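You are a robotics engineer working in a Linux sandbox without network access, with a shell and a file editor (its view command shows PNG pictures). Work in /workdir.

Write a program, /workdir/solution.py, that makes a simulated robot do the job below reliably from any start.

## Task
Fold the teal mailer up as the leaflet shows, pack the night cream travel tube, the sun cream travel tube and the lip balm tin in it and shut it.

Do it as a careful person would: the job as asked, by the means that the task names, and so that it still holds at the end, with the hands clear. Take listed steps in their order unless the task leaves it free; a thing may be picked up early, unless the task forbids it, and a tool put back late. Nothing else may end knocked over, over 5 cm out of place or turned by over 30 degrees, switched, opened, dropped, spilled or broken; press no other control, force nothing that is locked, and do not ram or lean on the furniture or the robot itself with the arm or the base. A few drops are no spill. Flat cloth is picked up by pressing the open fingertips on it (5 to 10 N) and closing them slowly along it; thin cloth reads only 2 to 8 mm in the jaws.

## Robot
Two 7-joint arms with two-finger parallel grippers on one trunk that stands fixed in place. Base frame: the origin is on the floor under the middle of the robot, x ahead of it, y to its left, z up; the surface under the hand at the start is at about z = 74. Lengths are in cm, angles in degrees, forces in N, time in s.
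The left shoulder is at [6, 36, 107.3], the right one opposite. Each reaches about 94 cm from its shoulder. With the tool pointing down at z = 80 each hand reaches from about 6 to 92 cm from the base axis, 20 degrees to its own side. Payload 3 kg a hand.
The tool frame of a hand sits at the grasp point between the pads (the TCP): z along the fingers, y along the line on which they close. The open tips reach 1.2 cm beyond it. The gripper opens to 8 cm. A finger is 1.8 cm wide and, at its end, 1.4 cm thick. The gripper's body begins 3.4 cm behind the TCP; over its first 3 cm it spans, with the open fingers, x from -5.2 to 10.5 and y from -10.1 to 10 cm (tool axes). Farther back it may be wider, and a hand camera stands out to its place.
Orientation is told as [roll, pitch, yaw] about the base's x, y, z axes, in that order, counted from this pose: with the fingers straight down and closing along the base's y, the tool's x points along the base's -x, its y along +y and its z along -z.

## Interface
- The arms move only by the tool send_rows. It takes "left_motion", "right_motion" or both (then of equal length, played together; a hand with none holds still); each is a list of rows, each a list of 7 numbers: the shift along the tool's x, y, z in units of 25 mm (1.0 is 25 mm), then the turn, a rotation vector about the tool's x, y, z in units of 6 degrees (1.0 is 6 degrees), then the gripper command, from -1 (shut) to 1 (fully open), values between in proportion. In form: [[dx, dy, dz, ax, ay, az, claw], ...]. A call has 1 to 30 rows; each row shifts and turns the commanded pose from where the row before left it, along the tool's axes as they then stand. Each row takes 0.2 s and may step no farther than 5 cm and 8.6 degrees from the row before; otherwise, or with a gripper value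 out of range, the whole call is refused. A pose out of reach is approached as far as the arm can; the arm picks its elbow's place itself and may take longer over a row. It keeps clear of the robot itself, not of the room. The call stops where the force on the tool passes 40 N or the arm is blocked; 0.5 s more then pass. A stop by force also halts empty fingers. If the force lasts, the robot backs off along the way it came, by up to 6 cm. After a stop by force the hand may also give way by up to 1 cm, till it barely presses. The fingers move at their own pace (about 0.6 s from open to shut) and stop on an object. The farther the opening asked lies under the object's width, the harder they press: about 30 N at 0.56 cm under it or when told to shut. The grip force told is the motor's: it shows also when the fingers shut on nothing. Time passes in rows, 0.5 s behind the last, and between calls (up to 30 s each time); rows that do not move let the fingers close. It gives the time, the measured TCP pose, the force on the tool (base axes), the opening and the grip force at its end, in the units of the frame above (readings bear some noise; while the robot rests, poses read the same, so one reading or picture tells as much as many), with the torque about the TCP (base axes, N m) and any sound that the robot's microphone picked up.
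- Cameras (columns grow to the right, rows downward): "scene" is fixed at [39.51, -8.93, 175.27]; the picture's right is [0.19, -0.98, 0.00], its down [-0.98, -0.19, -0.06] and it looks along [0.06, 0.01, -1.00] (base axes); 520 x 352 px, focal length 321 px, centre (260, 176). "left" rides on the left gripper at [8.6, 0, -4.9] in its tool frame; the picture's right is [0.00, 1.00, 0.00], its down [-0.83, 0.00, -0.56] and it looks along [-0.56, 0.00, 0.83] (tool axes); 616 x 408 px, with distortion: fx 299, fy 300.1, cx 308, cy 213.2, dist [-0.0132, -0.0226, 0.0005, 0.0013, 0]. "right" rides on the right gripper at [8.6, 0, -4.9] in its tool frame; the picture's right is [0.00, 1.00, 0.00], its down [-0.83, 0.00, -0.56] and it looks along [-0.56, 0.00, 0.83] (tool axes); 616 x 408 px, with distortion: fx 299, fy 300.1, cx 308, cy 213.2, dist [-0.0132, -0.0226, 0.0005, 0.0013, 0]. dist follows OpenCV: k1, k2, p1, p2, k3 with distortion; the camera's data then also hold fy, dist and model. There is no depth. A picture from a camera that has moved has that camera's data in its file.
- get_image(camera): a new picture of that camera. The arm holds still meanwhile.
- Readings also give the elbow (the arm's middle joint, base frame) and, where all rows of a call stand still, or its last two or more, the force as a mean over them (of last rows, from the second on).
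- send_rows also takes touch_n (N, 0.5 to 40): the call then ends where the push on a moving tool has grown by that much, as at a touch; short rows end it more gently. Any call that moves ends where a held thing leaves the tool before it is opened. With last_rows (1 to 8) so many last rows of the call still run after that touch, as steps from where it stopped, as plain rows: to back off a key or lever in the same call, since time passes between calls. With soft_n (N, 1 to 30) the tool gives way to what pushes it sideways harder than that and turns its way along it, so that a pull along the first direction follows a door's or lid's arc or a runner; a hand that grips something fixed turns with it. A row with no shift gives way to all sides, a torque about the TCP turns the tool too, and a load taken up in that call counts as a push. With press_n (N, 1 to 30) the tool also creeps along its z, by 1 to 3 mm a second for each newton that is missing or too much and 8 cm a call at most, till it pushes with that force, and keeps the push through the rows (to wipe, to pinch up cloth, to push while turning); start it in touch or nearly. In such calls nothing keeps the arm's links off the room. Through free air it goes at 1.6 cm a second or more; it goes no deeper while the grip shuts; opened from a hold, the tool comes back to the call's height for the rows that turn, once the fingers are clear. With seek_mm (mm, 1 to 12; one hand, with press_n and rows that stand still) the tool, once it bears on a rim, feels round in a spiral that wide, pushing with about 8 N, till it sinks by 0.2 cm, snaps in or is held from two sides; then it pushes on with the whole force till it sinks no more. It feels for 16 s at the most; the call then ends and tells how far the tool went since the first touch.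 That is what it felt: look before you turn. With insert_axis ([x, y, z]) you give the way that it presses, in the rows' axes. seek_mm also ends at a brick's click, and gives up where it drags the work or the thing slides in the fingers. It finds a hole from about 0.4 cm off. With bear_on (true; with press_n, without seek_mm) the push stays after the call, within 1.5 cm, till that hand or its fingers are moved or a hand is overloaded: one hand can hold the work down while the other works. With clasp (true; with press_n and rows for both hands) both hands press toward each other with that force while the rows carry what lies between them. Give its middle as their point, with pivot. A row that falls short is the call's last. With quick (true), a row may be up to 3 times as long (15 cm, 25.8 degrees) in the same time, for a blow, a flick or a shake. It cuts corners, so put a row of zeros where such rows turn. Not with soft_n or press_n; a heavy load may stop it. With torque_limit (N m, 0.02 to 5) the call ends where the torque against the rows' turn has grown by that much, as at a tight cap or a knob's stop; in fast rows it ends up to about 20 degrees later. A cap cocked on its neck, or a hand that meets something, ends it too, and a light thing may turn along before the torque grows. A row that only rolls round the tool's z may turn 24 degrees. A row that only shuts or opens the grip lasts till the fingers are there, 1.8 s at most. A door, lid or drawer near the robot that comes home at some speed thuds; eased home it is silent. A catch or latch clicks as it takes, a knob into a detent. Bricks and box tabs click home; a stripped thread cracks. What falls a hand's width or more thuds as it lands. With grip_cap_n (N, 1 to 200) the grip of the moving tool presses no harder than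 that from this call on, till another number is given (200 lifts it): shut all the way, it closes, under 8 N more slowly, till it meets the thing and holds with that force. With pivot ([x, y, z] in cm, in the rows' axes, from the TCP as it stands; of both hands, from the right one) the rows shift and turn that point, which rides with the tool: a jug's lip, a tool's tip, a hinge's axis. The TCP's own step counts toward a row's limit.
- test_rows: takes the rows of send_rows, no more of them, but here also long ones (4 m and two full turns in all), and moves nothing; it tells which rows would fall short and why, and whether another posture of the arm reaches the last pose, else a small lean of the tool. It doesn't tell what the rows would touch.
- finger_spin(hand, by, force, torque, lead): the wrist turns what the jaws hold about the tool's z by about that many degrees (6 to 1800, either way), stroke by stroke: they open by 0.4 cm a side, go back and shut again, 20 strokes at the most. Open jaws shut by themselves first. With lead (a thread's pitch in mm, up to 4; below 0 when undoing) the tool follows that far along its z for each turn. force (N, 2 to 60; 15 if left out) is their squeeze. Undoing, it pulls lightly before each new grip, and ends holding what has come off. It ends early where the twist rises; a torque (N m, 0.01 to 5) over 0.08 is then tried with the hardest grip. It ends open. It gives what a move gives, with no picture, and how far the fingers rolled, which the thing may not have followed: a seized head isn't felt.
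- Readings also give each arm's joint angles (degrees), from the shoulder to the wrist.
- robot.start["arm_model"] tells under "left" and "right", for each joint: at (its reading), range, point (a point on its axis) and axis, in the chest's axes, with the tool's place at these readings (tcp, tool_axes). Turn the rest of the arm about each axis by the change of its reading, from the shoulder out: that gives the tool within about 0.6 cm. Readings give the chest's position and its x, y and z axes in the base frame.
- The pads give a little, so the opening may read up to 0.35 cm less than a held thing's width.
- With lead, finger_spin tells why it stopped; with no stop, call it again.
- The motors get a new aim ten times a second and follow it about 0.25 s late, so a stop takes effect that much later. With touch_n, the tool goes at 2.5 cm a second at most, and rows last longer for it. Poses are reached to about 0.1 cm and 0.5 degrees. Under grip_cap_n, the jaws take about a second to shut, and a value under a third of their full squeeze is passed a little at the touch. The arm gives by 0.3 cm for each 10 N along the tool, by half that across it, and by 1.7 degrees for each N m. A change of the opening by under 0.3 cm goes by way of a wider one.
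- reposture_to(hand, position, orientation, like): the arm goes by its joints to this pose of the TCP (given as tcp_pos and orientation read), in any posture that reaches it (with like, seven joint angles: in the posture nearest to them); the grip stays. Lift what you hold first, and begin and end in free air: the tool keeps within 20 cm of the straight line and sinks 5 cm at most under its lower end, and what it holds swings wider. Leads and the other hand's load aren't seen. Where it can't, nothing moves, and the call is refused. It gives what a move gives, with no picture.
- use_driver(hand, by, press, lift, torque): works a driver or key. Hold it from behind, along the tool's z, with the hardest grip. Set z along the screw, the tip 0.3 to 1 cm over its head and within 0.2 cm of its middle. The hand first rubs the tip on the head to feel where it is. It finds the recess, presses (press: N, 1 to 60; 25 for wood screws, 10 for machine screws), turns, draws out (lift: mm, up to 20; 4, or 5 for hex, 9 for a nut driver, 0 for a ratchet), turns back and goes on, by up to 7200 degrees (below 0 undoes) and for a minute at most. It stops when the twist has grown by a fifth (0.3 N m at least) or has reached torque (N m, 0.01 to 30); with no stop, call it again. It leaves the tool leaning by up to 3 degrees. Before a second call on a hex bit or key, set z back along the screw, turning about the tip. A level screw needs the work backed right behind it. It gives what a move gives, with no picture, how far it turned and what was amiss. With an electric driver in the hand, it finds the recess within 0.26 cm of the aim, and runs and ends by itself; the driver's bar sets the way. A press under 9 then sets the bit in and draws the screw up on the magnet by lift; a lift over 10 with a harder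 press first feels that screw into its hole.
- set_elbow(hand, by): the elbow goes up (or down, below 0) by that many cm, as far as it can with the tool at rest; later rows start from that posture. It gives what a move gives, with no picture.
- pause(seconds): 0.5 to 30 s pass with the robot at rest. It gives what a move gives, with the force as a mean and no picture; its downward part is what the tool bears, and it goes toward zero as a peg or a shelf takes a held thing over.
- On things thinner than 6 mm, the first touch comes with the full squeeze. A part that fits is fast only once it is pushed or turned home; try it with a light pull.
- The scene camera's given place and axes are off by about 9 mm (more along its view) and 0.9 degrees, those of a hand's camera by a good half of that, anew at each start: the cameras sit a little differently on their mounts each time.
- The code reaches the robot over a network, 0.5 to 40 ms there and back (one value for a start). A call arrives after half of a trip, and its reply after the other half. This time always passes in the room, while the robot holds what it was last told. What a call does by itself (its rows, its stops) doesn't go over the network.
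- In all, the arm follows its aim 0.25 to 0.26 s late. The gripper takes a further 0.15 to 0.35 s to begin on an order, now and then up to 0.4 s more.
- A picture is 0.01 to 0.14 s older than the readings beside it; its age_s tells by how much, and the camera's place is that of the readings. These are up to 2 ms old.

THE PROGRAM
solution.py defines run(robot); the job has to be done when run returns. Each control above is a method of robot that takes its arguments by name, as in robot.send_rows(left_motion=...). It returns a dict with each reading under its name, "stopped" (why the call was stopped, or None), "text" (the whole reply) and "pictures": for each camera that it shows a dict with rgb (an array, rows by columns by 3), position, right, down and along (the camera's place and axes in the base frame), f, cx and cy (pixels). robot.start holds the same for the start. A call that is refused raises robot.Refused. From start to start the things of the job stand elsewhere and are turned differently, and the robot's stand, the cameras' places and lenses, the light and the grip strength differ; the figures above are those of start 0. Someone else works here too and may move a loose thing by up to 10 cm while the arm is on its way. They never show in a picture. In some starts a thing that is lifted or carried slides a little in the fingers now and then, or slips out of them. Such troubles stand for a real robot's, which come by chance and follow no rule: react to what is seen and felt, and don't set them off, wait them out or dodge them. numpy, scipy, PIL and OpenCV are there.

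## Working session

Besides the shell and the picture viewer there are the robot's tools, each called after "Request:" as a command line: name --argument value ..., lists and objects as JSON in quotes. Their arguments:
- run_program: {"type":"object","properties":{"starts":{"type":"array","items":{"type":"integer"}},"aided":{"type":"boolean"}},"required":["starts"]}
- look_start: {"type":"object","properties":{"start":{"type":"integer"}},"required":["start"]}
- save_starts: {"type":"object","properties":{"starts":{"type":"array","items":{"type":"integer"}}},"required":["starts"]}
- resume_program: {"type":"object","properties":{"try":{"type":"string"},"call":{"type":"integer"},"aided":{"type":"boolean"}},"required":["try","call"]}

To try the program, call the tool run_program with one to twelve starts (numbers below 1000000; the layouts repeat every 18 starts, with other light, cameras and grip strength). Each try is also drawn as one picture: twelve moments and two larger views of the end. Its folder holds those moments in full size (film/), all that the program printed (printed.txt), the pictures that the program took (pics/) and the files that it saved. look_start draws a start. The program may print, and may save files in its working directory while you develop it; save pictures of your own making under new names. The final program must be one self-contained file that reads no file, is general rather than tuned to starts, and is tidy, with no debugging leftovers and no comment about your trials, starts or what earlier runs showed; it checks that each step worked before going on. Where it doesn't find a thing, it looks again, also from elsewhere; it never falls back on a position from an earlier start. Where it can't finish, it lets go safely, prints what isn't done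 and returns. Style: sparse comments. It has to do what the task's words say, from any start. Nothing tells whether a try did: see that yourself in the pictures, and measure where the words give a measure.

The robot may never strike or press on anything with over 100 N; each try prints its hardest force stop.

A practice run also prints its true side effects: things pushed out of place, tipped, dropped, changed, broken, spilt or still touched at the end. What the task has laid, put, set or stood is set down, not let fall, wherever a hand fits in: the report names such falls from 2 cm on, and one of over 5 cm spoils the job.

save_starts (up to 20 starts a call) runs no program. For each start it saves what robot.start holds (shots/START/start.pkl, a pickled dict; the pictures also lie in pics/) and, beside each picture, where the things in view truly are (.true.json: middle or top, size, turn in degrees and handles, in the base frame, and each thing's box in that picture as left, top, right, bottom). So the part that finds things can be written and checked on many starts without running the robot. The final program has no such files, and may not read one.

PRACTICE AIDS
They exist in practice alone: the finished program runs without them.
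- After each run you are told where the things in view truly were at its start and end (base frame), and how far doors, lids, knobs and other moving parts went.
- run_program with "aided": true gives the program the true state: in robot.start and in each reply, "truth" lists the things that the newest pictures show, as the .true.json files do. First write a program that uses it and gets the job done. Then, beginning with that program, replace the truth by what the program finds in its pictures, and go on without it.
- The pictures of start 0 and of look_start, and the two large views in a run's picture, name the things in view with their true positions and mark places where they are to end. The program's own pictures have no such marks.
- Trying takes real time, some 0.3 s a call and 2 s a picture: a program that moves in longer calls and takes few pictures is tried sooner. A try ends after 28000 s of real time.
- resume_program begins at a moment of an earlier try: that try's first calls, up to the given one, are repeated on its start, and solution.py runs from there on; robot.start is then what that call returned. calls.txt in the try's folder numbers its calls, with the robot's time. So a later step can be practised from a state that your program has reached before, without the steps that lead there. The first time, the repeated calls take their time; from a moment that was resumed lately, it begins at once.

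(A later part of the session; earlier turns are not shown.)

View /workdir/pics/m.png

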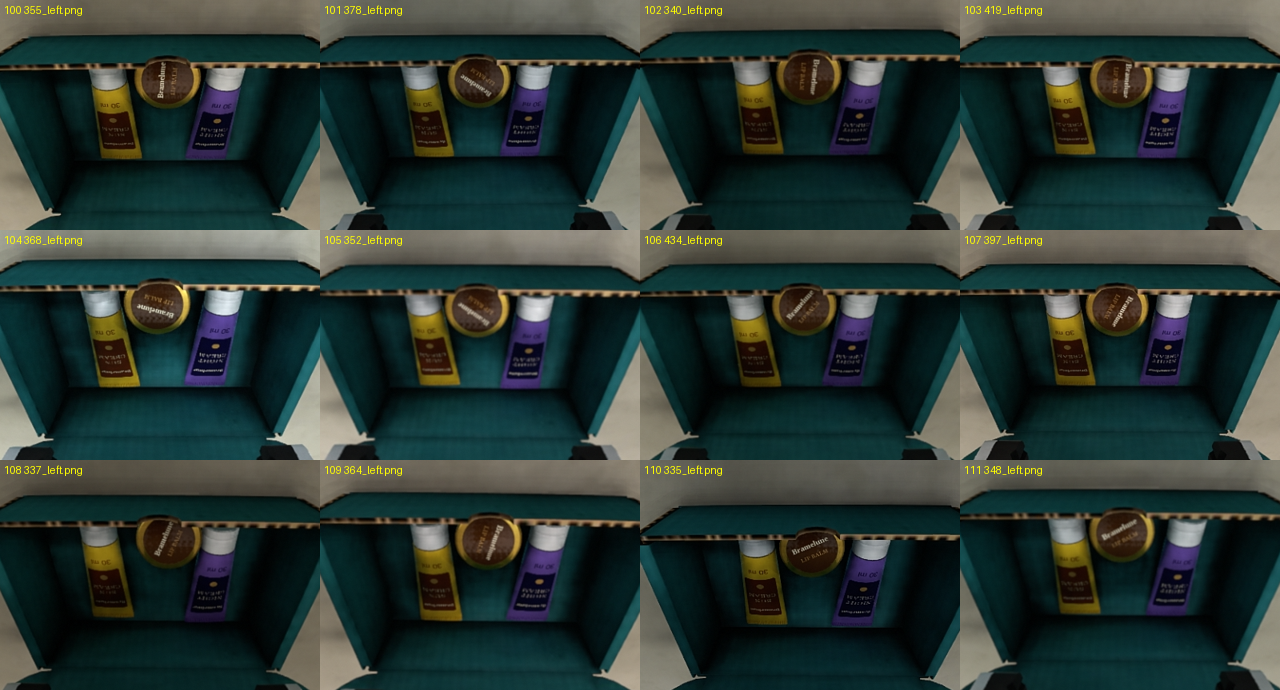

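Request:
run_program --starts '[112,113,114,115,116,117,238,239,240,241,242,243]' --aided false

```text
start 112: the program ran to its end; ended at 753 s after 390 calls; force stops 0; side effects: none; picture: runs/073_start112/film.png
truly, at the start (base frame, cm): teal mailer middle [62.6, 11.5, 74.1], turned -155.0 degrees; night cream travel tube middle [62.4, 37.7, 74.8], turned -51.0 degrees; teal mailer inside top [62.8, 11.1, 74.3], turned -155.0 degrees; sun cream travel tube middle [48.6, -18.4, 74.8], turned -77.0 degrees; lip balm tin middle [60.3, -28.6, 74.9], turned -171.0 degrees; teal mailer tuck flap middle [73.0, -10.7, 74.1], turned to -0.0 degrees (shut 90.0, open 0.0); teal mailer right lid wing middle [60.5, -8.0, 74.1], turned to 0.0 degrees (shut 90.0, open 0.0); teal mailer front wall middle [59.1, 19.1, 74.1], turned to 0.0 degrees (shut 90.0, open 0.0); teal mailer right front ear middle [48.7, 14.2, 74.1], turned to -0.0 degrees (shut 90.0, open 0.0); teal mailer lid middle [69.7, -3.6, 74.1], turned to -0.0 degrees (shut 90.0, open 0.0); teal mailer right outer wall middle [51.7, 6.4, 74.1], turned to -0.0 degrees (shut 90.0, open 0.0); teal mailer right wall top middle [48.9, 5.1, 74.1], turned to 0.0 degrees (shut 90.0, open 0.0); teal mailer left front ear middle [69.5, 23.8, 74.1], turned to -0.0 degrees (shut 90.0, open 0.0); teal mailer right back ear middle [55.7, -0.8, 74.1], turned to 0.0 degrees (shut 90.0, open 0.0); teal mailer right inner wall middle [46.1, 3.8, 74.1], turned to 0.0 degrees (shut 90.0, open 0.0); teal mailer back wall middle [66.2, 3.9, 74.1], turned to -0.0 degrees (shut 90.0, open 0.0)
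truly, at the end (base frame, cm): teal mailer right wall top middle [54.3, -9.4, 79.7], turned to 87.9 degrees (shut 90.0, open 0.0); teal mailer left wall top middle [53.6, 8.6, 79.7], turned to 89.6 degrees (shut 90.0, open 0.0); teal mailer right outer wall middle [54.3, -9.7, 76.9], turned to 89.5 degrees (shut 90.0, open 0.0); teal mailer right lid wing middle [54.3, -8.4, 77.4], turned to 94.7 degrees (shut 90.0, open 0.0); teal mailer left outer wall middle [53.6, 8.9, 76.9], turned to 89.5 degrees (shut 90.0, open 0.0); teal mailer right inner wall middle [54.3, -9.0, 77.0], turned to 91.3 degrees (shut 90.0, open 0.0); teal mailer left lid wing middle [53.7, 7.6, 77.4], turned to 95.5 degrees (shut 90.0, open 0.0); teal mailer left inner wall middle [53.6, 8.2, 77.0], turned to 89.6 degrees (shut 90.0, open 0.0); teal mailer lid middle [54.0, -0.4, 79.4], turned to 91.0 degrees (shut 90.0, open 0.0); teal mailer front wall middle [48.3, -0.6, 76.9], turned to 89.0 degrees (shut 90.0, open 0.0); teal mailer back wall middle [59.6, -0.2, 76.9], turned to 91.4 degrees (shut 90.0, open 0.0)
truly, parts that move: teal mailer tuck flap turns from 90 (shut) to 0 (open) degrees: -0 at the start, -0 to 120 on the way, 88.5 at the end; teal mailer right lid wing turns from 90 (shut) to 0 (open) degrees: 0 at the start, 0 to 172 on the way, 94.7 at the end; teal mailer front wall turns from 90 (shut) to 0 (open) degrees: 0 at the start, 0 to 136 on the way, 89 at the end; teal mailer right front ear turns from 90 (shut) to 0 (open) degrees: -0 at the start, -2.3 to 166.5 on the way, 89.5 at the end; teal mailer lid turns from 90 (shut) to 0 (open) degrees: -0 at the start, -2.3 to 91 on the way, 91 at the end; teal mailer right outer wall turns from 90 (shut) to 0 (open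) degrees: -0 at the start, -0 to 90.6 on the way, 89.5 at the end; teal mailer right wall top turns from 90 (shut) to 0 (open) degrees: 0 at the start, 0 to 99 on the way, 87.9 at the end; teal mailer left front ear turns from 90 (shut) to 0 (open) degrees: -0 at the start, -2.3 to 165.4 on the way, 89.5 at the end
The mailer is folded, packed and shut.

start 113: the program ran to its end; ended at 777 s after 402 calls; force stops 0; side effects: none; picture: runs/073_start113/film.png
truly, at the start (base frame, cm): teal mailer middle [70.4, 3.2, 74.1], turned 89.0 degrees; night cream travel tube middle [55.3, 28.0, 74.8], turned -99.0 degrees; teal mailer inside top [70.0, 3.2, 74.3], turned 89.0 degrees; sun cream travel tube middle [64.5, -24.9, 74.8], turned -94.0 degrees; lip balm tin middle [58.6, -17.8, 74.9], turned 167.0 degrees; teal mailer left inner wall middle [70.2, -15.0, 74.1], turned to 0.0 degrees (shut 90.0, open 0.0); teal mailer right lid wing middle [53.8, 13.6, 74.1], turned to 0.0 degrees (shut 90.0, open 0.0); teal mailer left wall top middle [70.3, -12.0, 74.1], turned to 0.0 degrees (shut 90.0, open 0.0); teal mailer right back ear middle [62.3, 14.8, 74.1], turned to 0.0 degrees (shut 90.0, open 0.0); teal mailer left back ear middle [62.0, -8.2, 74.1], turned to 0.0 degrees (shut 90.0, open 0.0); teal mailer right inner wall middle [70.6, 21.4, 74.1], turned to 0.0 degrees (shut 90.0, open 0.0); teal mailer left lid wing middle [53.6, -6.8, 74.1], turned to 0.0 degrees (shut 90.0, open 0.0); teal mailer left outer wall middle [70.3, -8.9, 74.1], turned to -0.0 degrees (shut 90.0, open 0.0); teal mailer right wall top middle [70.6, 18.4, 74.1], turned to 0.0 degrees (shut 90.0, open 0.0); teal mailer right outer wall middle [70.5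, 15.3, 74.1], turned to -0.0 degrees (shut 90.0, open 0.0); teal mailer lid middle [53.8, 3.4, 74.1], turned to -0.0 degrees (shut 90.0, open 0.0)
truly, at the end (base frame, cm): teal mailer left wall top middle [54.1, 9.3, 79.7], turned to 88.7 degrees (shut 90.0, open 0.0); teal mailer right wall top middle [54.7, -8.8, 79.7], turned to 88.6 degrees (shut 90.0, open 0.0); teal mailer left outer wall middle [54.0, 9.6, 76.9], turned to 89.5 degrees (shut 90.0, open 0.0); teal mailer right outer wall middle [54.7, -9.1, 76.9], turned to 89.5 degrees (shut 90.0, open 0.0); teal mailer left lid wing middle [54.1, 8.3, 77.4], turned to 94.6 degrees (shut 90.0, open 0.0); teal mailer left inner wall middle [54.1, 8.9, 77.0], turned to 90.6 degrees (shut 90.0, open 0.0); teal mailer right lid wing middle [54.6, -7.8, 77.4], turned to 95.0 degrees (shut 90.0, open 0.0); teal mailer right inner wall middle [54.7, -8.4, 77.0], turned to 90.6 degrees (shut 90.0, open 0.0); teal mailer lid middle [54.4, 0.3, 79.4], turned to 91.0 degrees (shut 90.0, open 0.0); teal mailer front wall middle [48.7, 0.1, 76.9], turned to 89.0 degrees (shut 90.0, open 0.0); teal mailer back wall middle [60.0, 0.4, 76.9], turned to 91.4 degrees (shut 90.0, open 0.0)
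truly, parts that move: teal mailer left inner wall turns from 90 (shut) to 0 (open) degrees: 0 at the start, 0 to 110.4 on the way, 90.6 at the end; teal mailer right lid wing turns from 90 (shut) to 0 (open) degrees: 0 at the start, 0 to 172 on the way, 95 at the end; teal mailer left wall top turns from 90 (shut) to 0 (open) degrees: 0 at the start, 0 to 95.2 on the way, 88.7 at the end; teal mailer right back ear turns from 90 (shut) to 0 (open) degrees: 0 at the start, 0 to 91.3 on the way, 89.5 at the end; teal mailer left back ear turns from 90 (shut) to 0 (open) degrees: 0 at the start, 0 to 90.1 on the way, 89.5 at the end; teal mailer right inner wall turns from 90 (shut) to 0 (open) degrees: 0 at the start, 0 to 108.8 on the way, 90.6 at the end; teal mailer left lid wing turns from 90 (shut) to 0 (open) degrees: 0 at the start, -1.4 to 172 on the way, 94.6 at the end; teal mailer left outer wall turns from 90 (shut) to 0 (open) degrees: -0 at the start, -0.1 to 90.5 on the way, 89.5 at the end
The mailer is folded, packed and shut.

start 114: the program ran to its end; ended at 750 s after 386 calls; force stops 0; side effects: none; picture: runs/073_start114/film.png
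truly, at the start (base frame, cm): teal mailer middle [52.6, 17.1, 74.1], turned 157.0 degrees; night cream travel tube middle [47.0, 39.4, 74.8], turned -109.0 degrees; teal mailer inside top [52.4, 16.7, 74.3], turned 157.0 degrees; sun cream travel tube middle [51.7, -14.6, 74.8], turned -123.0 degrees; lip balm tin middle [40.2, -14.0, 74.9], turned -132.0 degrees; teal mailer right front ear middle [45.2, 29.1, 74.1], turned to -0.0 degrees (shut 90.0, open 0.0); teal mailer right outer wall middle [41.4, 21.7, 74.1], turned to -0.0 degrees (shut 90.0, open 0.0); teal mailer right wall top middle [38.6, 22.9, 74.1], turned to -0.0 degrees (shut 90.0, open 0.0); teal mailer front wall middle [55.8, 24.8, 74.1], turned to 0.0 degrees (shut 90.0, open 0.0); teal mailer right inner wall middle [35.8, 24.1, 74.1], turned to -0.0 degrees (shut 90.0, open 0.0); teal mailer right back ear middle [38.8, 13.9, 74.1], turned to 0.0 degrees (shut 90.0, open 0.0); teal mailer back wall middle [49.4, 9.3, 74.1], turned to -0.0 degrees (shut 90.0, open 0.0); teal mailer left front ear middle [66.4, 20.2, 74.1], turned to -0.0 degrees (shut 90.0, open 0.0); teal mailer tuck flap middle [43.1, -5.6, 74.1], turned to -0.0 degrees (shut 90.0, open 0.0); teal mailer lid middle [46.2, 1.7, 74.1], turned to -0.0 degrees (shut 90.0, open 0.0); teal mailer left outer wall middle [63.8, 12.4, 74.1], turned to -0.0 degrees (shut 90.0, open 0.0)
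truly, at the end (base frame, cm): teal mailer right wall top middle [55.2, -8.4, 79.7], turned to 89.0 degrees (shut 90.0, open 0.0); teal mailer left wall top middle [54.4, 9.6, 79.7], turned to 88.4 degrees (shut 90.0, open 0.0); teal mailer right outer wall middle [55.2, -8.8, 76.9], turned to 89.5 degrees (shut 90.0, open 0.0); teal mailer left outer wall middle [54.4, 9.9, 76.9], turned to 89.5 degrees (shut 90.0, open 0.0); teal mailer right lid wing middle [55.1, -7.4, 77.4], turned to 95.3 degrees (shut 90.0, open 0.0); teal mailer right inner wall middle [55.2, -8.0, 77.0], turned to 90.2 degrees (shut 90.0, open 0.0); teal mailer left lid wing middle [54.5, 8.6, 77.4], turned to 95.3 degrees (shut 90.0, open 0.0); teal mailer left inner wall middle [54.5, 9.2, 77.0], turned to 90.9 degrees (shut 90.0, open 0.0); teal mailer lid middle [54.8, 0.6, 79.4], turned to 90.8 degrees (shut 90.0, open 0.0); teal mailer front wall middle [49.1, 0.3, 76.9], turned to 89.0 degrees (shut 90.0, open 0.0); teal mailer tuck flap middle [49.4, 0.4, 76.8], turned to 88.7 degrees (shut 90.0, open 0.0); teal mailer back wall middle [60.4, 0.8, 76.9], turned to 91.4 degrees (shut 90.0, open 0.0)
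truly, parts that move: teal mailer right front ear turns from 90 (shut) to 0 (open) degrees: -0 at the start, -0 to 167 on the way, 89.5 at the end; teal mailer right outer wall turns from 90 (shut) to 0 (open) degrees: -0 at the start, -0 to 90.6 on the way, 89.5 at the end; teal mailer right wall top turns from 90 (shut) to 0 (open) degrees: -0 at the start, -0 to 99.1 on the way, 89 at the end; teal mailer front wall turns from 90 (shut) to 0 (open) degrees: 0 at the start, 0 to 131.4 on the way, 89 at the end; teal mailer right inner wall turns from 90 (shut) to 0 (open) degrees: -0 at the start, -0 to 110.5 on the way, 90.2 at the end; teal mailer right back ear turns from 90 (shut) to 0 (open) degrees: 0 at the start, 0 to 92.4 on the way, 89.5 at the end; teal mailer back wall turns from 90 (shut) to 0 (open) degrees: -0 at the start, -0.3 to 113.3 on the way, 91.4 at the end; teal mailer left front ear turns from 90 (shut) to 0 (open) degrees: -0 at the start, -0 to 164.4 on the way, 89.5 at the end
The mailer is folded, packed and shut.

start 115: the program ran to its end; ended at 787 s after 412 calls; force stops 1, the hardest at 40 N; side effects: none; picture: runs/073_start115/film.png
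truly, at the start (base frame, cm): teal mailer middle [57.3, 7.3, 74.1], turned 102.0 degrees; night cream travel tube middle [56.6, 35.1, 74.8], turned -114.0 degrees; teal mailer inside top [56.9, 7.2, 74.3], turned 102.0 degrees; sun cream travel tube middle [56.6, -19.4, 74.8], turned -101.0 degrees; lip balm tin middle [44.3, -14.9, 74.9], turned 7.0 degrees; teal mailer left inner wall middle [61.0, -10.5, 74.1], turned to 0.0 degrees (shut 90.0, open 0.0); teal mailer left wall top middle [60.4, -7.6, 74.1], turned to 0.0 degrees (shut 90.0, open 0.0); teal mailer left outer wall middle [59.7, -4.5, 74.1], turned to -0.0 degrees (shut 90.0, open 0.0); teal mailer left front ear middle [67.7, -2.2, 74.1], turned to -0.0 degrees (shut 90.0, open 0.0); teal mailer left back ear middle [51.5, -5.6, 74.1], turned to 0.0 degrees (shut 90.0, open 0.0); teal mailer right front ear middle [63.0, 20.2, 74.1], turned to -0.0 degrees (shut 90.0, open 0.0); teal mailer left lid wing middle [42.9, -6.1, 74.1], turned to 0.0 degrees (shut 90.0, open 0.0); teal mailer right wall top middle [54.2, 22.2, 74.1], turned to 0.0 degrees (shut 90.0, open 0.0); teal mailer right inner wall middle [53.5, 25.1, 74.1], turned to 0.0 degrees (shut 90.0, open 0.0); teal mailer right outer wall middle [54.8, 19.1, 74.1], turned to -0.0 degrees (shut 90.0, open 0.0); teal mailer front wall middle [65.5, 9.0, 74.1], turned to 0.0 degrees (shut 90.0, open 0.0)
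truly, at the end (base frame, cm): teal mailer left wall top middle [52.9, 9.6, 79.7], turned to 87.4 degrees (shut 90.0, open 0.0); teal mailer right wall top middle [53.7, -8.5, 79.7], turned to 88.5 degrees (shut 90.0, open 0.0); teal mailer left outer wall middle [52.8, 9.9, 76.9], turned to 89.5 degrees (shut 90.0, open 0.0); teal mailer right outer wall middle [53.8, -8.8, 76.9], turned to 89.5 degrees (shut 90.0, open 0.0); teal mailer left lid wing middle [52.9, 8.5, 77.4], turned to 95.6 degrees (shut 90.0, open 0.0); teal mailer left inner wall middle [52.9, 9.2, 77.0], turned to 91.8 degrees (shut 90.0, open 0.0); teal mailer right lid wing middle [53.7, -7.5, 77.4], turned to 94.7 degrees (shut 90.0, open 0.0); teal mailer right inner wall middle [53.7, -8.1, 77.0], turned to 90.7 degrees (shut 90.0, open 0.0); teal mailer lid middle [53.3, 0.5, 79.4], turned to 91.0 degrees (shut 90.0, open 0.0); teal mailer front wall middle [47.6, 0.3, 76.9], turned to 89.0 degrees (shut 90.0, open 0.0); teal mailer back wall middle [58.9, 0.8, 76.9], turned to 91.4 degrees (shut 90.0, open 0.0)
truly, parts that move: teal mailer left inner wall turns from 90 (shut) to 0 (open) degrees: 0 at the start, 0 to 111.9 on the way, 91.8 at the end; teal mailer left wall top turns from 90 (shut) to 0 (open) degrees: 0 at the start, 0 to 92.1 on the way, 87.4 at the end; teal mailer left outer wall turns from 90 (shut) to 0 (open) degrees: -0 at the start, -0.1 to 90.5 on the way, 89.5 at the end; teal mailer left front ear turns from 90 (shut) to 0 (open) degrees: -0 at the start, -1.4 to 159.5 on the way, 89.5 at the end; teal mailer left back ear turns from 90 (shut) to 0 (open) degrees: 0 at the start, 0 to 90.1 on the way, 89.5 at the end; teal mailer right front ear turns from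 90 (shut) to 0 (open) degrees: -0 at the start, -1.4 to 160.7 on the way, 89.5 at the end; teal mailer left lid wing turns from 90 (shut) to 0 (open) degrees: 0 at the start, 0 to 172 on the way, 95.6 at the end; teal mailer right wall top turns from 90 (shut) to 0 (open) degrees: 0 at the start, 0 to 99.1 on the way, 88.5 at the end
The mailer is folded, packed and shut.

start 116: the program ran to its end; ended at 791 s after 405 calls; force stops 0; side effects: none; picture: runs/073_start116/film.png
truly, at the start (base frame, cm): teal mailer middle [62.6, 17.6, 74.1], turned 166.0 degrees; night cream travel tube middle [54.4, 35.0, 74.8], turned -84.0 degrees; teal mailer inside top [62.5, 17.2, 74.3], turned 166.0 degrees; sun cream travel tube middle [53.5, -25.0, 74.8], turned -98.0 degrees; lip balm tin middle [71.3, -32.4, 74.9], turned -176.0 degrees; teal mailer right inner wall middle [44.9, 22.0, 74.1], turned to 0.0 degrees (shut 90.0, open 0.0); teal mailer right wall top middle [47.9, 21.3, 74.1], turned to 0.0 degrees (shut 90.0, open 0.0); teal mailer right outer wall middle [50.9, 20.5, 74.1], turned to -0.0 degrees (shut 90.0, open 0.0); teal mailer right front ear middle [53.5, 28.4, 74.1], turned to -0.0 degrees (shut 90.0, open 0.0); teal mailer right back ear middle [49.5, 12.4, 74.1], turned to 0.0 degrees (shut 90.0, open 0.0); teal mailer front wall middle [64.6, 25.7, 74.1], turned to 0.0 degrees (shut 90.0, open 0.0); teal mailer back wall middle [60.6, 9.5, 74.1], turned to -0.0 degrees (shut 90.0, open 0.0); teal mailer right lid wing middle [48.6, 3.8, 74.1], turned to 0.0 degrees (shut 90.0, open 0.0); teal mailer tuck flap middle [56.7, -6.2, 74.1], turned to -0.0 degrees (shut 90.0, open 0.0); teal mailer lid middle [58.6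, 1.5, 74.1], turned to -0.0 degrees (shut 90.0, open 0.0); teal mailer left front ear middle [75.7, 22.9, 74.1], turned to -0.0 degrees (shut 90.0, open 0.0)
truly, at the end (base frame, cm): teal mailer right wall top middle [54.3, -9.1, 79.7], turned to 88.5 degrees (shut 90.0, open 0.0); teal mailer left wall top middle [53.9, 9.0, 79.7], turned to 88.7 degrees (shut 90.0, open 0.0); teal mailer left outer wall middle [53.8, 9.3, 76.9], turned to 89.5 degrees (shut 90.0, open 0.0); teal mailer right outer wall middle [54.3, -9.4, 76.9], turned to 89.5 degrees (shut 90.0, open 0.0); teal mailer right lid wing middle [54.3, -8.1, 77.4], turned to 94.9 degrees (shut 90.0, open 0.0); teal mailer left lid wing middle [53.9, 8.0, 77.4], turned to 95.3 degrees (shut 90.0, open 0.0); teal mailer right inner wall middle [54.3, -8.7, 77.0], turned to 90.7 degrees (shut 90.0, open 0.0); teal mailer left inner wall middle [53.9, 8.6, 77.0], turned to 90.6 degrees (shut 90.0, open 0.0); teal mailer lid middle [54.1, -0.1, 79.4], turned to 91.0 degrees (shut 90.0, open 0.0); teal mailer front wall middle [48.4, -0.2, 76.9], turned to 89.0 degrees (shut 90.0, open 0.0); teal mailer back wall middle [59.7, 0.1, 76.9], turned to 91.4 degrees (shut 90.0, open 0.0)
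truly, parts that move: teal mailer right inner wall turns from 90 (shut) to 0 (open) degrees: 0 at the start, -0.4 to 110.6 on the way, 90.7 at the end; teal mailer right wall top turns from 90 (shut) to 0 (open) degrees: 0 at the start, -0.4 to 98.9 on the way, 88.5 at the end; teal mailer right outer wall turns from 90 (shut) to 0 (open) degrees: -0 at the start, -0.2 to 90.5 on the way, 89.5 at the end; teal mailer right front ear turns from 90 (shut) to 0 (open) degrees: -0 at the start, -0.3 to 165 on the way, 89.5 at the end; teal mailer right back ear turns from 90 (shut) to 0 (open) degrees: 0 at the start, -0.2 to 91.4 on the way, 89.5 at the end; teal mailer front wall turns from 90 (shut) to 0 (open) degrees: 0 at the start, -0.2 to 134.3 on the way, 89 at the end; teal mailer back wall turns from 90 (shut) to 0 (open) degrees: -0 at the start, -0.3 to 113.7 on the way, 91.4 at the end; teal mailer right lid wing turns from 90 (shut) to 0 (open) degrees: 0 at the start, -0.1 to 172 on the way, 94.9 at the end
The mailer is folded, packed and shut.

start 117: the program ran to its end; ended at 716 s after 365 calls; force stops 0; side effects: none; picture: runs/073_start117/film.png
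truly, at the start (base frame, cm): teal mailer middle [53.3, 2.2, 74.1], turned -68.0 degrees; night cream travel tube middle [66.6, 26.1, 74.8], turned -108.0 degrees; teal mailer inside top [53.6, 2.4, 74.3], turned -68.0 degrees; sun cream travel tube middle [61.1, -31.1, 74.8], turned -68.0 degrees; lip balm tin middle [64.9, -21.7, 74.9], turned -180.0 degrees; teal mailer left lid wing middle [65.0, 17.9, 74.1], turned to 0.0 degrees (shut 90.0, open 0.0); teal mailer left back ear middle [56.7, 15.9, 74.1], turned to 0.0 degrees (shut 90.0, open 0.0); teal mailer right inner wall middle [60.0, -14.7, 74.1], turned to 0.0 degrees (shut 90.0, open 0.0); teal mailer left inner wall middle [46.5, 19.1, 74.1], turned to 0.0 degrees (shut 90.0, open 0.0); teal mailer left wall top middle [47.6, 16.3, 74.1], turned to 0.0 degrees (shut 90.0, open 0.0); teal mailer left outer wall middle [48.8, 13.5, 74.1], turned to -0.0 degrees (shut 90.0, open 0.0); teal mailer right wall top middle [58.9, -11.9, 74.1], turned to 0.0 degrees (shut 90.0, open 0.0); teal mailer lid middle [68.7, 8.4, 74.1], turned to -0.0 degrees (shut 90.0, open 0.0); teal mailer right outer wall middle [57.8, -9.0, 74.1], turned to -0.0 degrees (shut 90.0, open 0.0); teal mailer back wall middle [61.1, 5.4, 74.1], turned to -0.0 degrees (shut 90.0, open 0.0); teal mailer right front ear middle [49.9, -11.5, 74.1], turned to -0.0 degrees (shut 90.0, open 0.0)
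truly, at the end (base frame, cm): teal mailer left wall top middle [54.2, 9.9, 79.7], turned to 87.7 degrees (shut 90.0, open 0.0); teal mailer right wall top middle [54.4, -8.1, 79.7], turned to 88.2 degrees (shut 90.0, open 0.0); teal mailer left outer wall middle [54.2, 10.3, 76.9], turned to 89.5 degrees (shut 90.0, open 0.0); teal mailer left lid wing middle [54.2, 8.9, 77.4], turned to 95.5 degrees (shut 90.0, open 0.0); teal mailer left inner wall middle [54.2, 9.5, 77.0], turned to 91.5 degrees (shut 90.0, open 0.0); teal mailer right outer wall middle [54.4, -8.4, 76.9], turned to 89.5 degrees (shut 90.0, open 0.0); teal mailer right lid wing middle [54.4, -7.1, 77.4], turned to 95.1 degrees (shut 90.0, open 0.0); teal mailer right inner wall middle [54.4, -7.7, 77.0], turned to 91.1 degrees (shut 90.0, open 0.0); teal mailer lid middle [54.3, 0.9, 79.4], turned to 91.0 degrees (shut 90.0, open 0.0); teal mailer front wall middle [48.6, 0.9, 76.9], turned to 89.0 degrees (shut 90.0, open 0.0); teal mailer back wall middle [59.9, 1.0, 76.9], turned to 91.4 degrees (shut 90.0, open 0.0)
truly, parts that move: teal mailer left lid wing turns from 90 (shut) to 0 (open) degrees: 0 at the start, -8.6 to 172 on the way, 95.5 at the end; teal mailer left back ear turns from 90 (shut) to 0 (open) degrees: 0 at the start, 0 to 90.2 on the way, 89.5 at the end; teal mailer right inner wall turns from 90 (shut) to 0 (open) degrees: 0 at the start, 0 to 106.1 on the way, 91.1 at the end; teal mailer left inner wall turns from 90 (shut) to 0 (open) degrees: 0 at the start, 0 to 111.5 on the way, 91.5 at the end; teal mailer left wall top turns from 90 (shut) to 0 (open) degrees: 0 at the start, 0 to 99.1 on the way, 87.7 at the end; teal mailer left outer wall turns from 90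 (shut) to 0 (open) degrees: -0 at the start, -0.1 to 90.5 on the way, 89.5 at the end; teal mailer right wall top turns from 90 (shut) to 0 (open) degrees: 0 at the start, 0 to 99 on the way, 88.2 at the end; teal mailer lid turns from 90 (shut) to 0 (open) degrees: -0 at the start, -2.4 to 91 on the way, 91 at the end
The mailer is folded, packed and shut.

start 238: the program ran to its end; ended at 756 s after 393 calls; force stops 0; side effects: none; picture: runs/073_start238/film.png
truly, at the start (base frame, cm): teal mailer middle [62.6, 11.5, 74.1], turned -155.0 degrees; night cream travel tube middle [62.4, 37.6, 74.8], turned -51.0 degrees; teal mailer inside top [62.8, 11.1, 74.3], turned -155.0 degrees; sun cream travel tube middle [48.6, -18.4, 74.8], turned -77.0 degrees; lip balm tin middle [60.3, -28.6, 74.9], turned -171.0 degrees; teal mailer tuck flap middle [73.0, -10.7, 74.1], turned to -0.0 degrees (shut 90.0, open 0.0); teal mailer right lid wing middle [60.5, -8.0, 74.1], turned to 0.0 degrees (shut 90.0, open 0.0); teal mailer lid middle [69.7, -3.6, 74.1], turned to -0.0 degrees (shut 90.0, open 0.0); teal mailer front wall middle [59.1, 19.1, 74.1], turned to 0.0 degrees (shut 90.0, open 0.0); teal mailer right front ear middle [48.7, 14.1, 74.1], turned to -0.0 degrees (shut 90.0, open 0.0); teal mailer right back ear middle [55.7, -0.9, 74.1], turned to 0.0 degrees (shut 90.0, open 0.0); teal mailer back wall middle [66.2, 3.9, 74.1], turned to -0.0 degrees (shut 90.0, open 0.0); teal mailer left front ear middle [69.5, 23.8, 74.1], turned to -0.0 degrees (shut 90.0, open 0.0); teal mailer right outer wall middle [51.7, 6.4, 74.1], turned to -0.0 degrees (shut 90.0, open 0.0); teal mailer left lid wing middle [79.0, 0.6, 74.1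], turned to 0.0 degrees (shut 90.0, open 0.0); teal mailer right wall top middle [48.9, 5.1, 74.1], turned to 0.0 degrees (shut 90.0, open 0.0)
truly, at the end (base frame, cm): teal mailer right wall top middle [54.1, -8.7, 79.7], turned to 87.7 degrees (shut 90.0, open 0.0); teal mailer left wall top middle [53.6, 9.3, 79.7], turned to 88.2 degrees (shut 90.0, open 0.0); teal mailer right outer wall middle [54.1, -9.1, 76.9], turned to 89.5 degrees (shut 90.0, open 0.0); teal mailer left outer wall middle [53.6, 9.6, 76.9], turned to 89.5 degrees (shut 90.0, open 0.0); teal mailer right lid wing middle [54.0, -7.7, 77.4], turned to 95.4 degrees (shut 90.0, open 0.0); teal mailer right inner wall middle [54.1, -8.4, 77.0], turned to 91.6 degrees (shut 90.0, open 0.0); teal mailer left lid wing middle [53.6, 8.3, 77.4], turned to 95.1 degrees (shut 90.0, open 0.0); teal mailer left inner wall middle [53.6, 8.9, 77.0], turned to 91.1 degrees (shut 90.0, open 0.0); teal mailer lid middle [53.8, 0.3, 79.4], turned to 91.0 degrees (shut 90.0, open 0.0); teal mailer front wall middle [48.1, 0.1, 76.9], turned to 89.0 degrees (shut 90.0, open 0.0); teal mailer back wall middle [59.4, 0.4, 76.9], turned to 91.4 degrees (shut 90.0, open 0.0)
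truly, parts that move: teal mailer tuck flap turns from 90 (shut) to 0 (open) degrees: -0 at the start, -0 to 121.7 on the way, 88.5 at the end; teal mailer right lid wing turns from 90 (shut) to 0 (open) degrees: 0 at the start, 0 to 172 on the way, 95.4 at the end; teal mailer lid turns from 90 (shut) to 0 (open) degrees: -0 at the start, -2.5 to 91 on the way, 91 at the end; teal mailer front wall turns from 90 (shut) to 0 (open) degrees: 0 at the start, 0 to 133.5 on the way, 89 at the end; teal mailer right front ear turns from 90 (shut) to 0 (open) degrees: -0 at the start, -0 to 165.7 on the way, 89.5 at the end; teal mailer right back ear turns from 90 (shut) to 0 (open) degrees: 0 at the start, 0 to 91.5 on the way, 89.5 at the end; teal mailer back wall turns from 90 (shut) to 0 (open) degrees: -0 at the start, -0.3 to 114.3 on the way, 91.4 at the end; teal mailer left front ear turns from 90 (shut) to 0 (open) degrees: -0 at the start, -0 to 165.6 on the way, 89.5 at the end
The mailer is folded, packed and shut.

start 239: the program ran to its end; ended at 780 s after 410 calls; force stops 0; side effects: none; picture: runs/073_start239/film.png
truly, at the start (base frame, cm): teal mailer middle [70.4, 3.2, 74.1], turned 89.0 degrees; night cream travel tube middle [55.3, 28.0, 74.8], turned -99.0 degrees; teal mailer inside top [70.0, 3.2, 74.3], turned 89.0 degrees; sun cream travel tube middle [64.5, -24.9, 74.8], turned -94.0 degrees; lip balm tin middle [58.6, -17.8, 74.9], turned 167.0 degrees; teal mailer left lid wing middle [53.6, -6.8, 74.1], turned to 0.0 degrees (shut 90.0, open 0.0); teal mailer left back ear middle [62.0, -8.2, 74.1], turned to 0.0 degrees (shut 90.0, open 0.0); teal mailer left inner wall middle [70.2, -15.0, 74.1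], turned to 0.0 degrees (shut 90.0, open 0.0); teal mailer left wall top middle [70.3, -12.0, 74.1], turned to 0.0 degrees (shut 90.0, open 0.0); teal mailer left outer wall middle [70.3, -8.9, 74.1], turned to -0.0 degrees (shut 90.0, open 0.0); teal mailer lid middle [53.8, 3.4, 74.1], turned to -0.0 degrees (shut 90.0, open 0.0); teal mailer right back ear middle [62.3, 14.8, 74.1], turned to 0.0 degrees (shut 90.0, open 0.0); teal mailer tuck flap middle [45.9, 3.5, 74.1], turned to -0.0 degrees (shut 90.0, open 0.0); teal mailer right lid wing middle [53.8, 13.6, 74.1], turned to 0.0 degrees (shut 90.0, open 0.0); teal mailer back wall middle [62.0, 3.3, 74.1], turned to -0.0 degrees (shut 90.0, open 0.0); teal mailer right wall top middle [70.6, 18.4, 74.1], turned to 0.0 degrees (shut 90.0, open 0.0)
truly, at the end (base frame, cm): teal mailer right wall top middle [55.5, -8.7, 79.7], turned to 88.2 degrees (shut 90.0, open 0.0); teal mailer left wall top middle [54.9, 9.3, 79.7], turned to 89.1 degrees (shut 90.0, open 0.0); teal mailer right outer wall middle [55.5, -9.1, 76.9], turned to 89.5 degrees (shut 90.0, open 0.0); teal mailer right lid wing middle [55.5, -7.7, 77.4], turned to 95.9 degrees (shut 90.0, open 0.0); teal mailer right inner wall middle [55.5, -8.3, 77.0], turned to 91.0 degrees (shut 90.0, open 0.0); teal mailer left outer wall middle [54.9, 9.6, 76.9], turned to 89.5 degrees (shut 90.0, open 0.0); teal mailer left lid wing middle [54.9, 8.3, 77.4], turned to 96.0 degrees (shut 90.0, open 0.0); teal mailer left inner wall middle [54.9, 8.9, 77.0], turned to 90.2 degrees (shut 90.0, open 0.0); teal mailer lid middle [55.2, 0.3, 79.4], turned to 91.0 degrees (shut 90.0, open 0.0); teal mailer front wall middle [49.5, 0.1, 76.9], turned to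 89.0 degrees (shut 90.0, open 0.0); teal mailer back wall middle [60.8, 0.5, 76.9], turned to 91.4 degrees (shut 90.0, open 0.0)
truly, parts that move: teal mailer left lid wing turns from 90 (shut) to 0 (open) degrees: 0 at the start, -7.3 to 172 on the way, 96 at the end; teal mailer left back ear turns from 90 (shut) to 0 (open) degrees: 0 at the start, 0 to 90.1 on the way, 89.5 at the end; teal mailer left inner wall turns from 90 (shut) to 0 (open) degrees: 0 at the start, 0 to 108.4 on the way, 90.2 at the end; teal mailer left wall top turns from 90 (shut) to 0 (open) degrees: 0 at the start, 0 to 97.6 on the way, 89.1 at the end; teal mailer left outer wall turns from 90 (shut) to 0 (open) degrees: -0 at the start, -0.2 to 90.5 on the way, 89.5 at the end; teal mailer lid turns from 90 (shut) to 0 (open) degrees: -0 at the start, -1.5 to 91 on the way, 91 at the end; teal mailer right back ear turns from 90 (shut) to 0 (open) degrees: 0 at the start, 0 to 91.4 on the way, 89.5 at the end; teal mailer tuck flap turns from 90 (shut) to 0 (open) degrees: -0 at the start, -0 to 119 on the way, 88.5 at the end
The mailer is folded, packed and shut.

start 240: the program ran to its end; ended at 770 s after 395 calls; force stops 0; side effects: none; picture: runs/073_start240/film.png
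truly, at the start (base frame, cm): teal mailer middle [52.6, 17.1, 74.1], turned 157.0 degrees; night cream travel tube middle [47.0, 39.4, 74.8], turned -109.0 degrees; teal mailer inside top [52.4, 16.7, 74.3], turned 157.0 degrees; sun cream travel tube middle [51.7, -14.6, 74.8], turned -123.0 degrees; lip balm tin middle [40.2, -14.0, 74.9], turned -132.0 degrees; teal mailer front wall middle [55.8, 24.8, 74.1], turned to 0.0 degrees (shut 90.0, open 0.0); teal mailer right front ear middle [45.2, 29.1, 74.1], turned to -0.0 degrees (shut 90.0, open 0.0); teal mailer tuck flap middle [43.1, -5.6, 74.1], turned to -0.0 degrees (shut 90.0, open 0.0); teal mailer lid middle [46.2, 1.7, 74.1], turned to -0.0 degrees (shut 90.0, open 0.0); teal mailer left front ear middle [66.4, 20.2, 74.1], turned to -0.0 degrees (shut 90.0, open 0.0); teal mailer right outer wall middle [41.4, 21.7, 74.1], turned to -0.0 degrees (shut 90.0, open 0.0); teal mailer right lid wing middle [36.7, 5.5, 74.1], turned to 0.0 degrees (shut 90.0, open 0.0); teal mailer right wall top middle [38.6, 22.9, 74.1], turned to -0.0 degrees (shut 90.0, open 0.0); teal mailer right inner wall middle [35.8, 24.1, 74.1], turned to -0.0 degrees (shut 90.0, open 0.0); teal mailer left lid wing middle [55.5, -2.3, 74.1], turned to 0.0 degrees (shut 90.0, open 0.0); teal mailer back wall middle [49.4, 9.3, 74.1], turned to -0.0 degrees (shut 90.0, open 0.0)
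truly, at the end (base frame, cm): teal mailer right wall top middle [54.1, -9.5, 79.7], turned to 86.9 degrees (shut 90.0, open 0.0); teal mailer left wall top middle [53.7, 8.5, 79.7], turned to 88.2 degrees (shut 90.0, open 0.0); teal mailer right outer wall middle [54.1, -9.8, 76.9], turned to 89.5 degrees (shut 90.0, open 0.0); teal mailer left outer wall middle [53.7, 8.9, 76.9], turned to 89.5 degrees (shut 90.0, open 0.0); teal mailer right lid wing middle [54.0, -8.5, 77.4], turned to 95.7 degrees (shut 90.0, open 0.0); teal mailer right inner wall middle [54.1, -9.1, 77.0], turned to 92.3 degrees (shut 90.0, open 0.0); teal mailer left inner wall middle [53.8, 8.1, 77.0], turned to 91.1 degrees (shut 90.0, open 0.0); teal mailer left lid wing middle [53.8, 7.5, 77.4], turned to 96.9 degrees (shut 90.0, open 0.0); teal mailer lid middle [53.9, -0.5, 79.4], turned to 91.0 degrees (shut 90.0, open 0.0); teal mailer front wall middle [48.2, -0.6, 76.9], turned to 89.0 degrees (shut 90.0, open 0.0); teal mailer back wall middle [59.5, -0.4, 76.9], turned to 91.4 degrees (shut 90.0, open 0.0)
truly, parts that move: teal mailer front wall turns from 90 (shut) to 0 (open) degrees: 0 at the start, 0 to 134.7 on the way, 89 at the end; teal mailer right front ear turns from 90 (shut) to 0 (open) degrees: -0 at the start, -0.8 to 165.2 on the way, 89.5 at the end; teal mailer tuck flap turns from 90 (shut) to 0 (open) degrees: -0 at the start, -0 to 119.8 on the way, 88.5 at the end; teal mailer lid turns from 90 (shut) to 0 (open) degrees: -0 at the start, -2.1 to 91 on the way, 91 at the end; teal mailer left front ear turns from 90 (shut) to 0 (open) degrees: -0 at the start, -0.8 to 167.9 on the way, 89.5 at the end; teal mailer right outer wall turns from 90 (shut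) to 0 (open) degrees: -0 at the start, -0 to 90.5 on the way, 89.5 at the end; teal mailer right lid wing turns from 90 (shut) to 0 (open) degrees: 0 at the start, 0 to 172 on the way, 95.7 at the end; teal mailer right wall top turns from 90 (shut) to 0 (open) degrees: -0 at the start, -0 to 88.6 on the way, 86.9 at the end
The mailer is folded, packed and shut.

start 241: the program ran to its end; ended at 887 s after 461 calls; force stops 0; side effects: none; picture: runs/073_start241/film.png
truly, at the start (base frame, cm): teal mailer middle [57.3, 7.3, 74.1], turned 102.0 degrees; night cream travel tube middle [56.6, 35.1, 74.8], turned -114.0 degrees; teal mailer inside top [56.9, 7.2, 74.3], turned 102.0 degrees; sun cream travel tube middle [56.6, -19.4, 74.8], turned -101.0 degrees; lip balm tin middle [44.3, -14.9, 74.9], turned 7.0 degrees; teal mailer right inner wall middle [53.5, 25.2, 74.1], turned to 0.0 degrees (shut 90.0, open 0.0); teal mailer right wall top middle [54.2, 22.2, 74.1], turned to 0.0 degrees (shut 90.0, open 0.0); teal mailer right outer wall middle [54.8, 19.2, 74.1], turned to -0.0 degrees (shut 90.0, open 0.0); teal mailer right back ear middle [46.8, 16.9, 74.1], turned to 0.0 degrees (shut 90.0, open 0.0); teal mailer right front ear middle [63.0, 20.2, 74.1], turned to -0.0 degrees (shut 90.0, open 0.0); teal mailer left inner wall middle [61.0, -10.5, 74.1], turned to 0.0 degrees (shut 90.0, open 0.0); teal mailer right lid wing middle [38.8, 13.9, 74.1], turned to 0.0 degrees (shut 90.0, open 0.0); teal mailer left wall top middle [60.4, -7.5, 74.1], turned to 0.0 degrees (shut 90.0, open 0.0); teal mailer back wall middle [49.0, 5.6, 74.1], turned to -0.0 degrees (shut 90.0, open 0.0); teal mailer left back ear middle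 [51.5, -5.6, 74.1], turned to 0.0 degrees (shut 90.0, open 0.0); teal mailer left outer wall middle [59.7, -4.5, 74.1], turned to -0.0 degrees (shut 90.0, open 0.0)
truly, at the end (base frame, cm): teal mailer left wall top middle [54.4, 8.5, 79.7], turned to 88.4 degrees (shut 90.0, open 0.0); teal mailer right wall top middle [54.5, -9.5, 79.7], turned to 89.7 degrees (shut 90.0, open 0.0); teal mailer left outer wall middle [54.4, 8.9, 76.9], turned to 89.5 degrees (shut 90.0, open 0.0); teal mailer left lid wing middle [54.4, 7.5, 77.4], turned to 95.9 degrees (shut 90.0, open 0.0); teal mailer left inner wall middle [54.4, 8.1, 77.0], turned to 90.8 degrees (shut 90.0, open 0.0); teal mailer right outer wall middle [54.5, -9.8, 76.9], turned to 89.5 degrees (shut 90.0, open 0.0); teal mailer right lid wing middle [54.5, -8.5, 77.4], turned to 95.0 degrees (shut 90.0, open 0.0); teal mailer right inner wall middle [54.5, -9.1, 77.0], turned to 89.6 degrees (shut 90.0, open 0.0); teal mailer lid middle [54.5, -0.5, 79.4], turned to 91.0 degrees (shut 90.0, open 0.0); teal mailer front wall middle [48.7, -0.5, 76.9], turned to 89.0 degrees (shut 90.0, open 0.0); teal mailer back wall middle [60.0, -0.5, 76.9], turned to 91.4 degrees (shut 90.0, open 0.0)
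truly, parts that move: teal mailer right inner wall turns from 90 (shut) to 0 (open) degrees: 0 at the start, 0 to 109.8 on the way, 89.6 at the end; teal mailer right wall top turns from 90 (shut) to 0 (open) degrees: 0 at the start, 0 to 99 on the way, 89.7 at the end; teal mailer right outer wall turns from 90 (shut) to 0 (open) degrees: -0 at the start, -0 to 90.5 on the way, 89.5 at the end; teal mailer right back ear turns from 90 (shut) to 0 (open) degrees: 0 at the start, 0 to 91.2 on the way, 89.5 at the end; teal mailer right front ear turns from 90 (shut) to 0 (open) degrees: -0 at the start, -0 to 165.4 on the way, 89.5 at the end; teal mailer left inner wall turns from 90 (shut) to 0 (open) degrees: 0 at the start, 0 to 109.1 on the way, 90.8 at the end; teal mailer right lid wing turns from 90 (shut) to 0 (open) degrees: 0 at the start, 0 to 172 on the way, 95 at the end; teal mailer left wall top turns from 90 (shut) to 0 (open) degrees: 0 at the start, -0.1 to 99.2 on the way, 88.4 at the end
Trouble with packing the lip balm tin: the lip balm tin is not in the fingers
Trouble with packing the lip balm tin: the lip balm tin was put back, as it did not go in cleanly
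The mailer is folded, packed and shut.

start 242: the program ran to its end; ended at 735 s after 380 calls; force stops 0; side effects: none; picture: runs/073_start242/film.png
truly, at the start (base frame, cm): teal mailer middle [62.6, 17.6, 74.1], turned 166.0 degrees; night cream travel tube middle [54.5, 35.0, 74.8], turned -84.0 degrees; teal mailer inside top [62.5, 17.2, 74.3], turned 166.0 degrees; sun cream travel tube middle [53.5, -25.0, 74.8], turned -98.0 degrees; lip balm tin middle [71.3, -32.4, 74.9], turned -177.0 degrees; teal mailer right front ear middle [53.5, 28.4, 74.1], turned to -0.0 degrees (shut 90.0, open 0.0); teal mailer tuck flap middle [56.7, -6.2, 74.1], turned to -0.0 degrees (shut 90.0, open 0.0); teal mailer front wall middle [64.6, 25.7, 74.1], turned to 0.0 degrees (shut 90.0, open 0.0); teal mailer right outer wall middle [50.9, 20.5, 74.1], turned to -0.0 degrees (shut 90.0, open 0.0); teal mailer right wall top middle [47.9, 21.3, 74.1], turned to 0.0 degrees (shut 90.0, open 0.0); teal mailer right inner wall middle [44.9, 22.0, 74.1], turned to 0.0 degrees (shut 90.0, open 0.0); teal mailer lid middle [58.6, 1.4, 74.1], turned to -0.0 degrees (shut 90.0, open 0.0); teal mailer left lid wing middle [68.4, -1.1, 74.1], turned to 0.0 degrees (shut 90.0, open 0.0); teal mailer right back ear middle [49.5, 12.4, 74.1], turned to 0.0 degrees (shut 90.0, open 0.0); teal mailer back wall middle [60.6, 9.4, 74.1], turned to -0.0 degrees (shut 90.0, open 0.0); teal mailer left front ear middle [75.7, 22.8, 74.1], turned to -0.0 degrees (shut 90.0, open 0.0)
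truly, at the end (base frame, cm): teal mailer right wall top middle [54.7, -8.1, 79.7], turned to 89.1 degrees (shut 90.0, open 0.0); teal mailer left wall top middle [53.8, 9.9, 79.7], turned to 88.4 degrees (shut 90.0, open 0.0); teal mailer right outer wall middle [54.7, -8.5, 76.9], turned to 89.5 degrees (shut 90.0, open 0.0); teal mailer left outer wall middle [53.8, 10.2, 76.9], turned to 89.5 degrees (shut 90.0, open 0.0); teal mailer right lid wing middle [54.6, -7.1, 77.4], turned to 95.4 degrees (shut 90.0, open 0.0); teal mailer right inner wall middle [54.7, -7.8, 77.0], turned to 90.1 degrees (shut 90.0, open 0.0); teal mailer left lid wing middle [53.8, 8.9, 77.4], turned to 94.5 degrees (shut 90.0, open 0.0); teal mailer left inner wall middle [53.8, 9.5, 77.0], turned to 90.9 degrees (shut 90.0, open 0.0); teal mailer lid middle [54.3, 0.9, 79.4], turned to 91.0 degrees (shut 90.0, open 0.0); teal mailer front wall middle [48.5, 0.6, 76.9], turned to 89.0 degrees (shut 90.0, open 0.0); teal mailer back wall middle [59.8, 1.1, 76.9], turned to 91.4 degrees (shut 90.0, open 0.0)
truly, parts that move: teal mailer right front ear turns from 90 (shut) to 0 (open) degrees: -0 at the start, -1.4 to 164.2 on the way, 89.5 at the end; teal mailer tuck flap turns from 90 (shut) to 0 (open) degrees: -0 at the start, -0.1 to 114.4 on the way, 88.5 at the end; teal mailer front wall turns from 90 (shut) to 0 (open) degrees: 0 at the start, 0 to 135.2 on the way, 89 at the end; teal mailer right outer wall turns from 90 (shut) to 0 (open) degrees: -0 at the start, -0 to 90.5 on the way, 89.5 at the end; teal mailer right wall top turns from 90 (shut) to 0 (open) degrees: 0 at the start, 0 to 99.2 on the way, 89.1 at the end; teal mailer right inner wall turns from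 90 (shut) to 0 (open) degrees: 0 at the start, 0 to 109.1 on the way, 90.1 at the end; teal mailer lid turns from 90 (shut) to 0 (open) degrees: -0 at the start, -1.6 to 91 on the way, 91 at the end; teal mailer left lid wing turns from 90 (shut) to 0 (open) degrees: 0 at the start, -0.2 to 172 on the way, 94.5 at the end
The mailer is folded, packed and shut.

start 243: the program ran to its end; ended at 703 s after 365 calls; force stops 0; side effects: none; picture: runs/073_start243/film.png
truly, at the start (base frame, cm): teal mailer middle [53.3, 2.2, 74.1], turned -68.0 degrees; night cream travel tube middle [66.6, 26.1, 74.8], turned -108.0 degrees; teal mailer inside top [53.6, 2.4, 74.3], turned -68.0 degrees; sun cream travel tube middle [61.2, -31.1, 74.8], turned -68.0 degrees; lip balm tin middle [64.9, -21.7, 74.9], turned -180.0 degrees; teal mailer left back ear middle [56.7, 16.0, 74.1], turned to 0.0 degrees (shut 90.0, open 0.0); teal mailer left lid wing middle [65.0, 18.0, 74.1], turned to 0.0 degrees (shut 90.0, open 0.0); teal mailer left wall top middle [47.6, 16.3, 74.1], turned to 0.0 degrees (shut 90.0, open 0.0); teal mailer left outer wall middle [48.8, 13.5, 74.1], turned to -0.0 degrees (shut 90.0, open 0.0); teal mailer left inner wall middle [46.5, 19.1, 74.1], turned to 0.0 degrees (shut 90.0, open 0.0); teal mailer back wall middle [61.1, 5.4, 74.1], turned to -0.0 degrees (shut 90.0, open 0.0); teal mailer lid middle [68.7, 8.4, 74.1], turned to -0.0 degrees (shut 90.0, open 0.0); teal mailer right inner wall middle [60.1, -14.7, 74.1], turned to 0.0 degrees (shut 90.0, open 0.0); teal mailer right front ear middle [49.9, -11.5, 74.1], turned to -0.0 degrees (shut 90.0, open 0.0); teal mailer right wall top middle [58.9,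 -11.8, 74.1], turned to 0.0 degrees (shut 90.0, open 0.0); teal mailer right outer wall middle [57.8, -9.0, 74.1], turned to -0.0 degrees (shut 90.0, open 0.0)
truly, at the end (base frame, cm): teal mailer left wall top middle [54.4, 9.5, 79.7], turned to 88.4 degrees (shut 90.0, open 0.0); teal mailer right wall top middle [55.2, -8.5, 79.7], turned to 89.3 degrees (shut 90.0, open 0.0); teal mailer left outer wall middle [54.4, 9.9, 76.9], turned to 89.5 degrees (shut 90.0, open 0.0); teal mailer left lid wing middle [54.4, 8.5, 77.4], turned to 95.3 degrees (shut 90.0, open 0.0); teal mailer left inner wall middle [54.4, 9.2, 77.0], turned to 90.8 degrees (shut 90.0, open 0.0); teal mailer right outer wall middle [55.2, -8.8, 76.9], turned to 89.5 degrees (shut 90.0, open 0.0); teal mailer right lid wing middle [55.1, -7.5, 77.4], turned to 95.0 degrees (shut 90.0, open 0.0); teal mailer right inner wall middle [55.1, -8.1, 77.0], turned to 90.0 degrees (shut 90.0, open 0.0); teal mailer lid middle [54.8, 0.5, 79.4], turned to 91.0 degrees (shut 90.0, open 0.0); teal mailer front wall middle [49.1, 0.3, 76.9], turned to 89.0 degrees (shut 90.0, open 0.0); teal mailer back wall middle [60.3, 0.8, 76.9], turned to 91.4 degrees (shut 90.0, open 0.0)
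truly, parts that move: teal mailer left back ear turns from 90 (shut) to 0 (open) degrees: 0 at the start, 0 to 90.1 on the way, 89.5 at the end; teal mailer left lid wing turns from 90 (shut) to 0 (open) degrees: 0 at the start, -0.1 to 172 on the way, 95.3 at the end; teal mailer left wall top turns from 90 (shut) to 0 (open) degrees: 0 at the start, 0 to 98.9 on the way, 88.4 at the end; teal mailer left outer wall turns from 90 (shut) to 0 (open) degrees: -0 at the start, -0.1 to 90.5 on the way, 89.5 at the end; teal mailer left inner wall turns from 90 (shut) to 0 (open) degrees: 0 at the start, 0 to 109.1 on the way, 90.8 at the end; teal mailer back wall turns from 90 (shut) to 0 (open) degrees: -0 at the start, -0.2 to 113.2 on the way, 91.4 at the end; teal mailer lid turns from 90 (shut) to 0 (open) degrees: -0 at the start, -1.8 to 91 on the way, 91 at the end; teal mailer right inner wall turns from 90 (shut) to 0 (open) degrees: 0 at the start, 0 to 109.9 on the way, 90 at the end
The mailer is folded, packed and shut.
```

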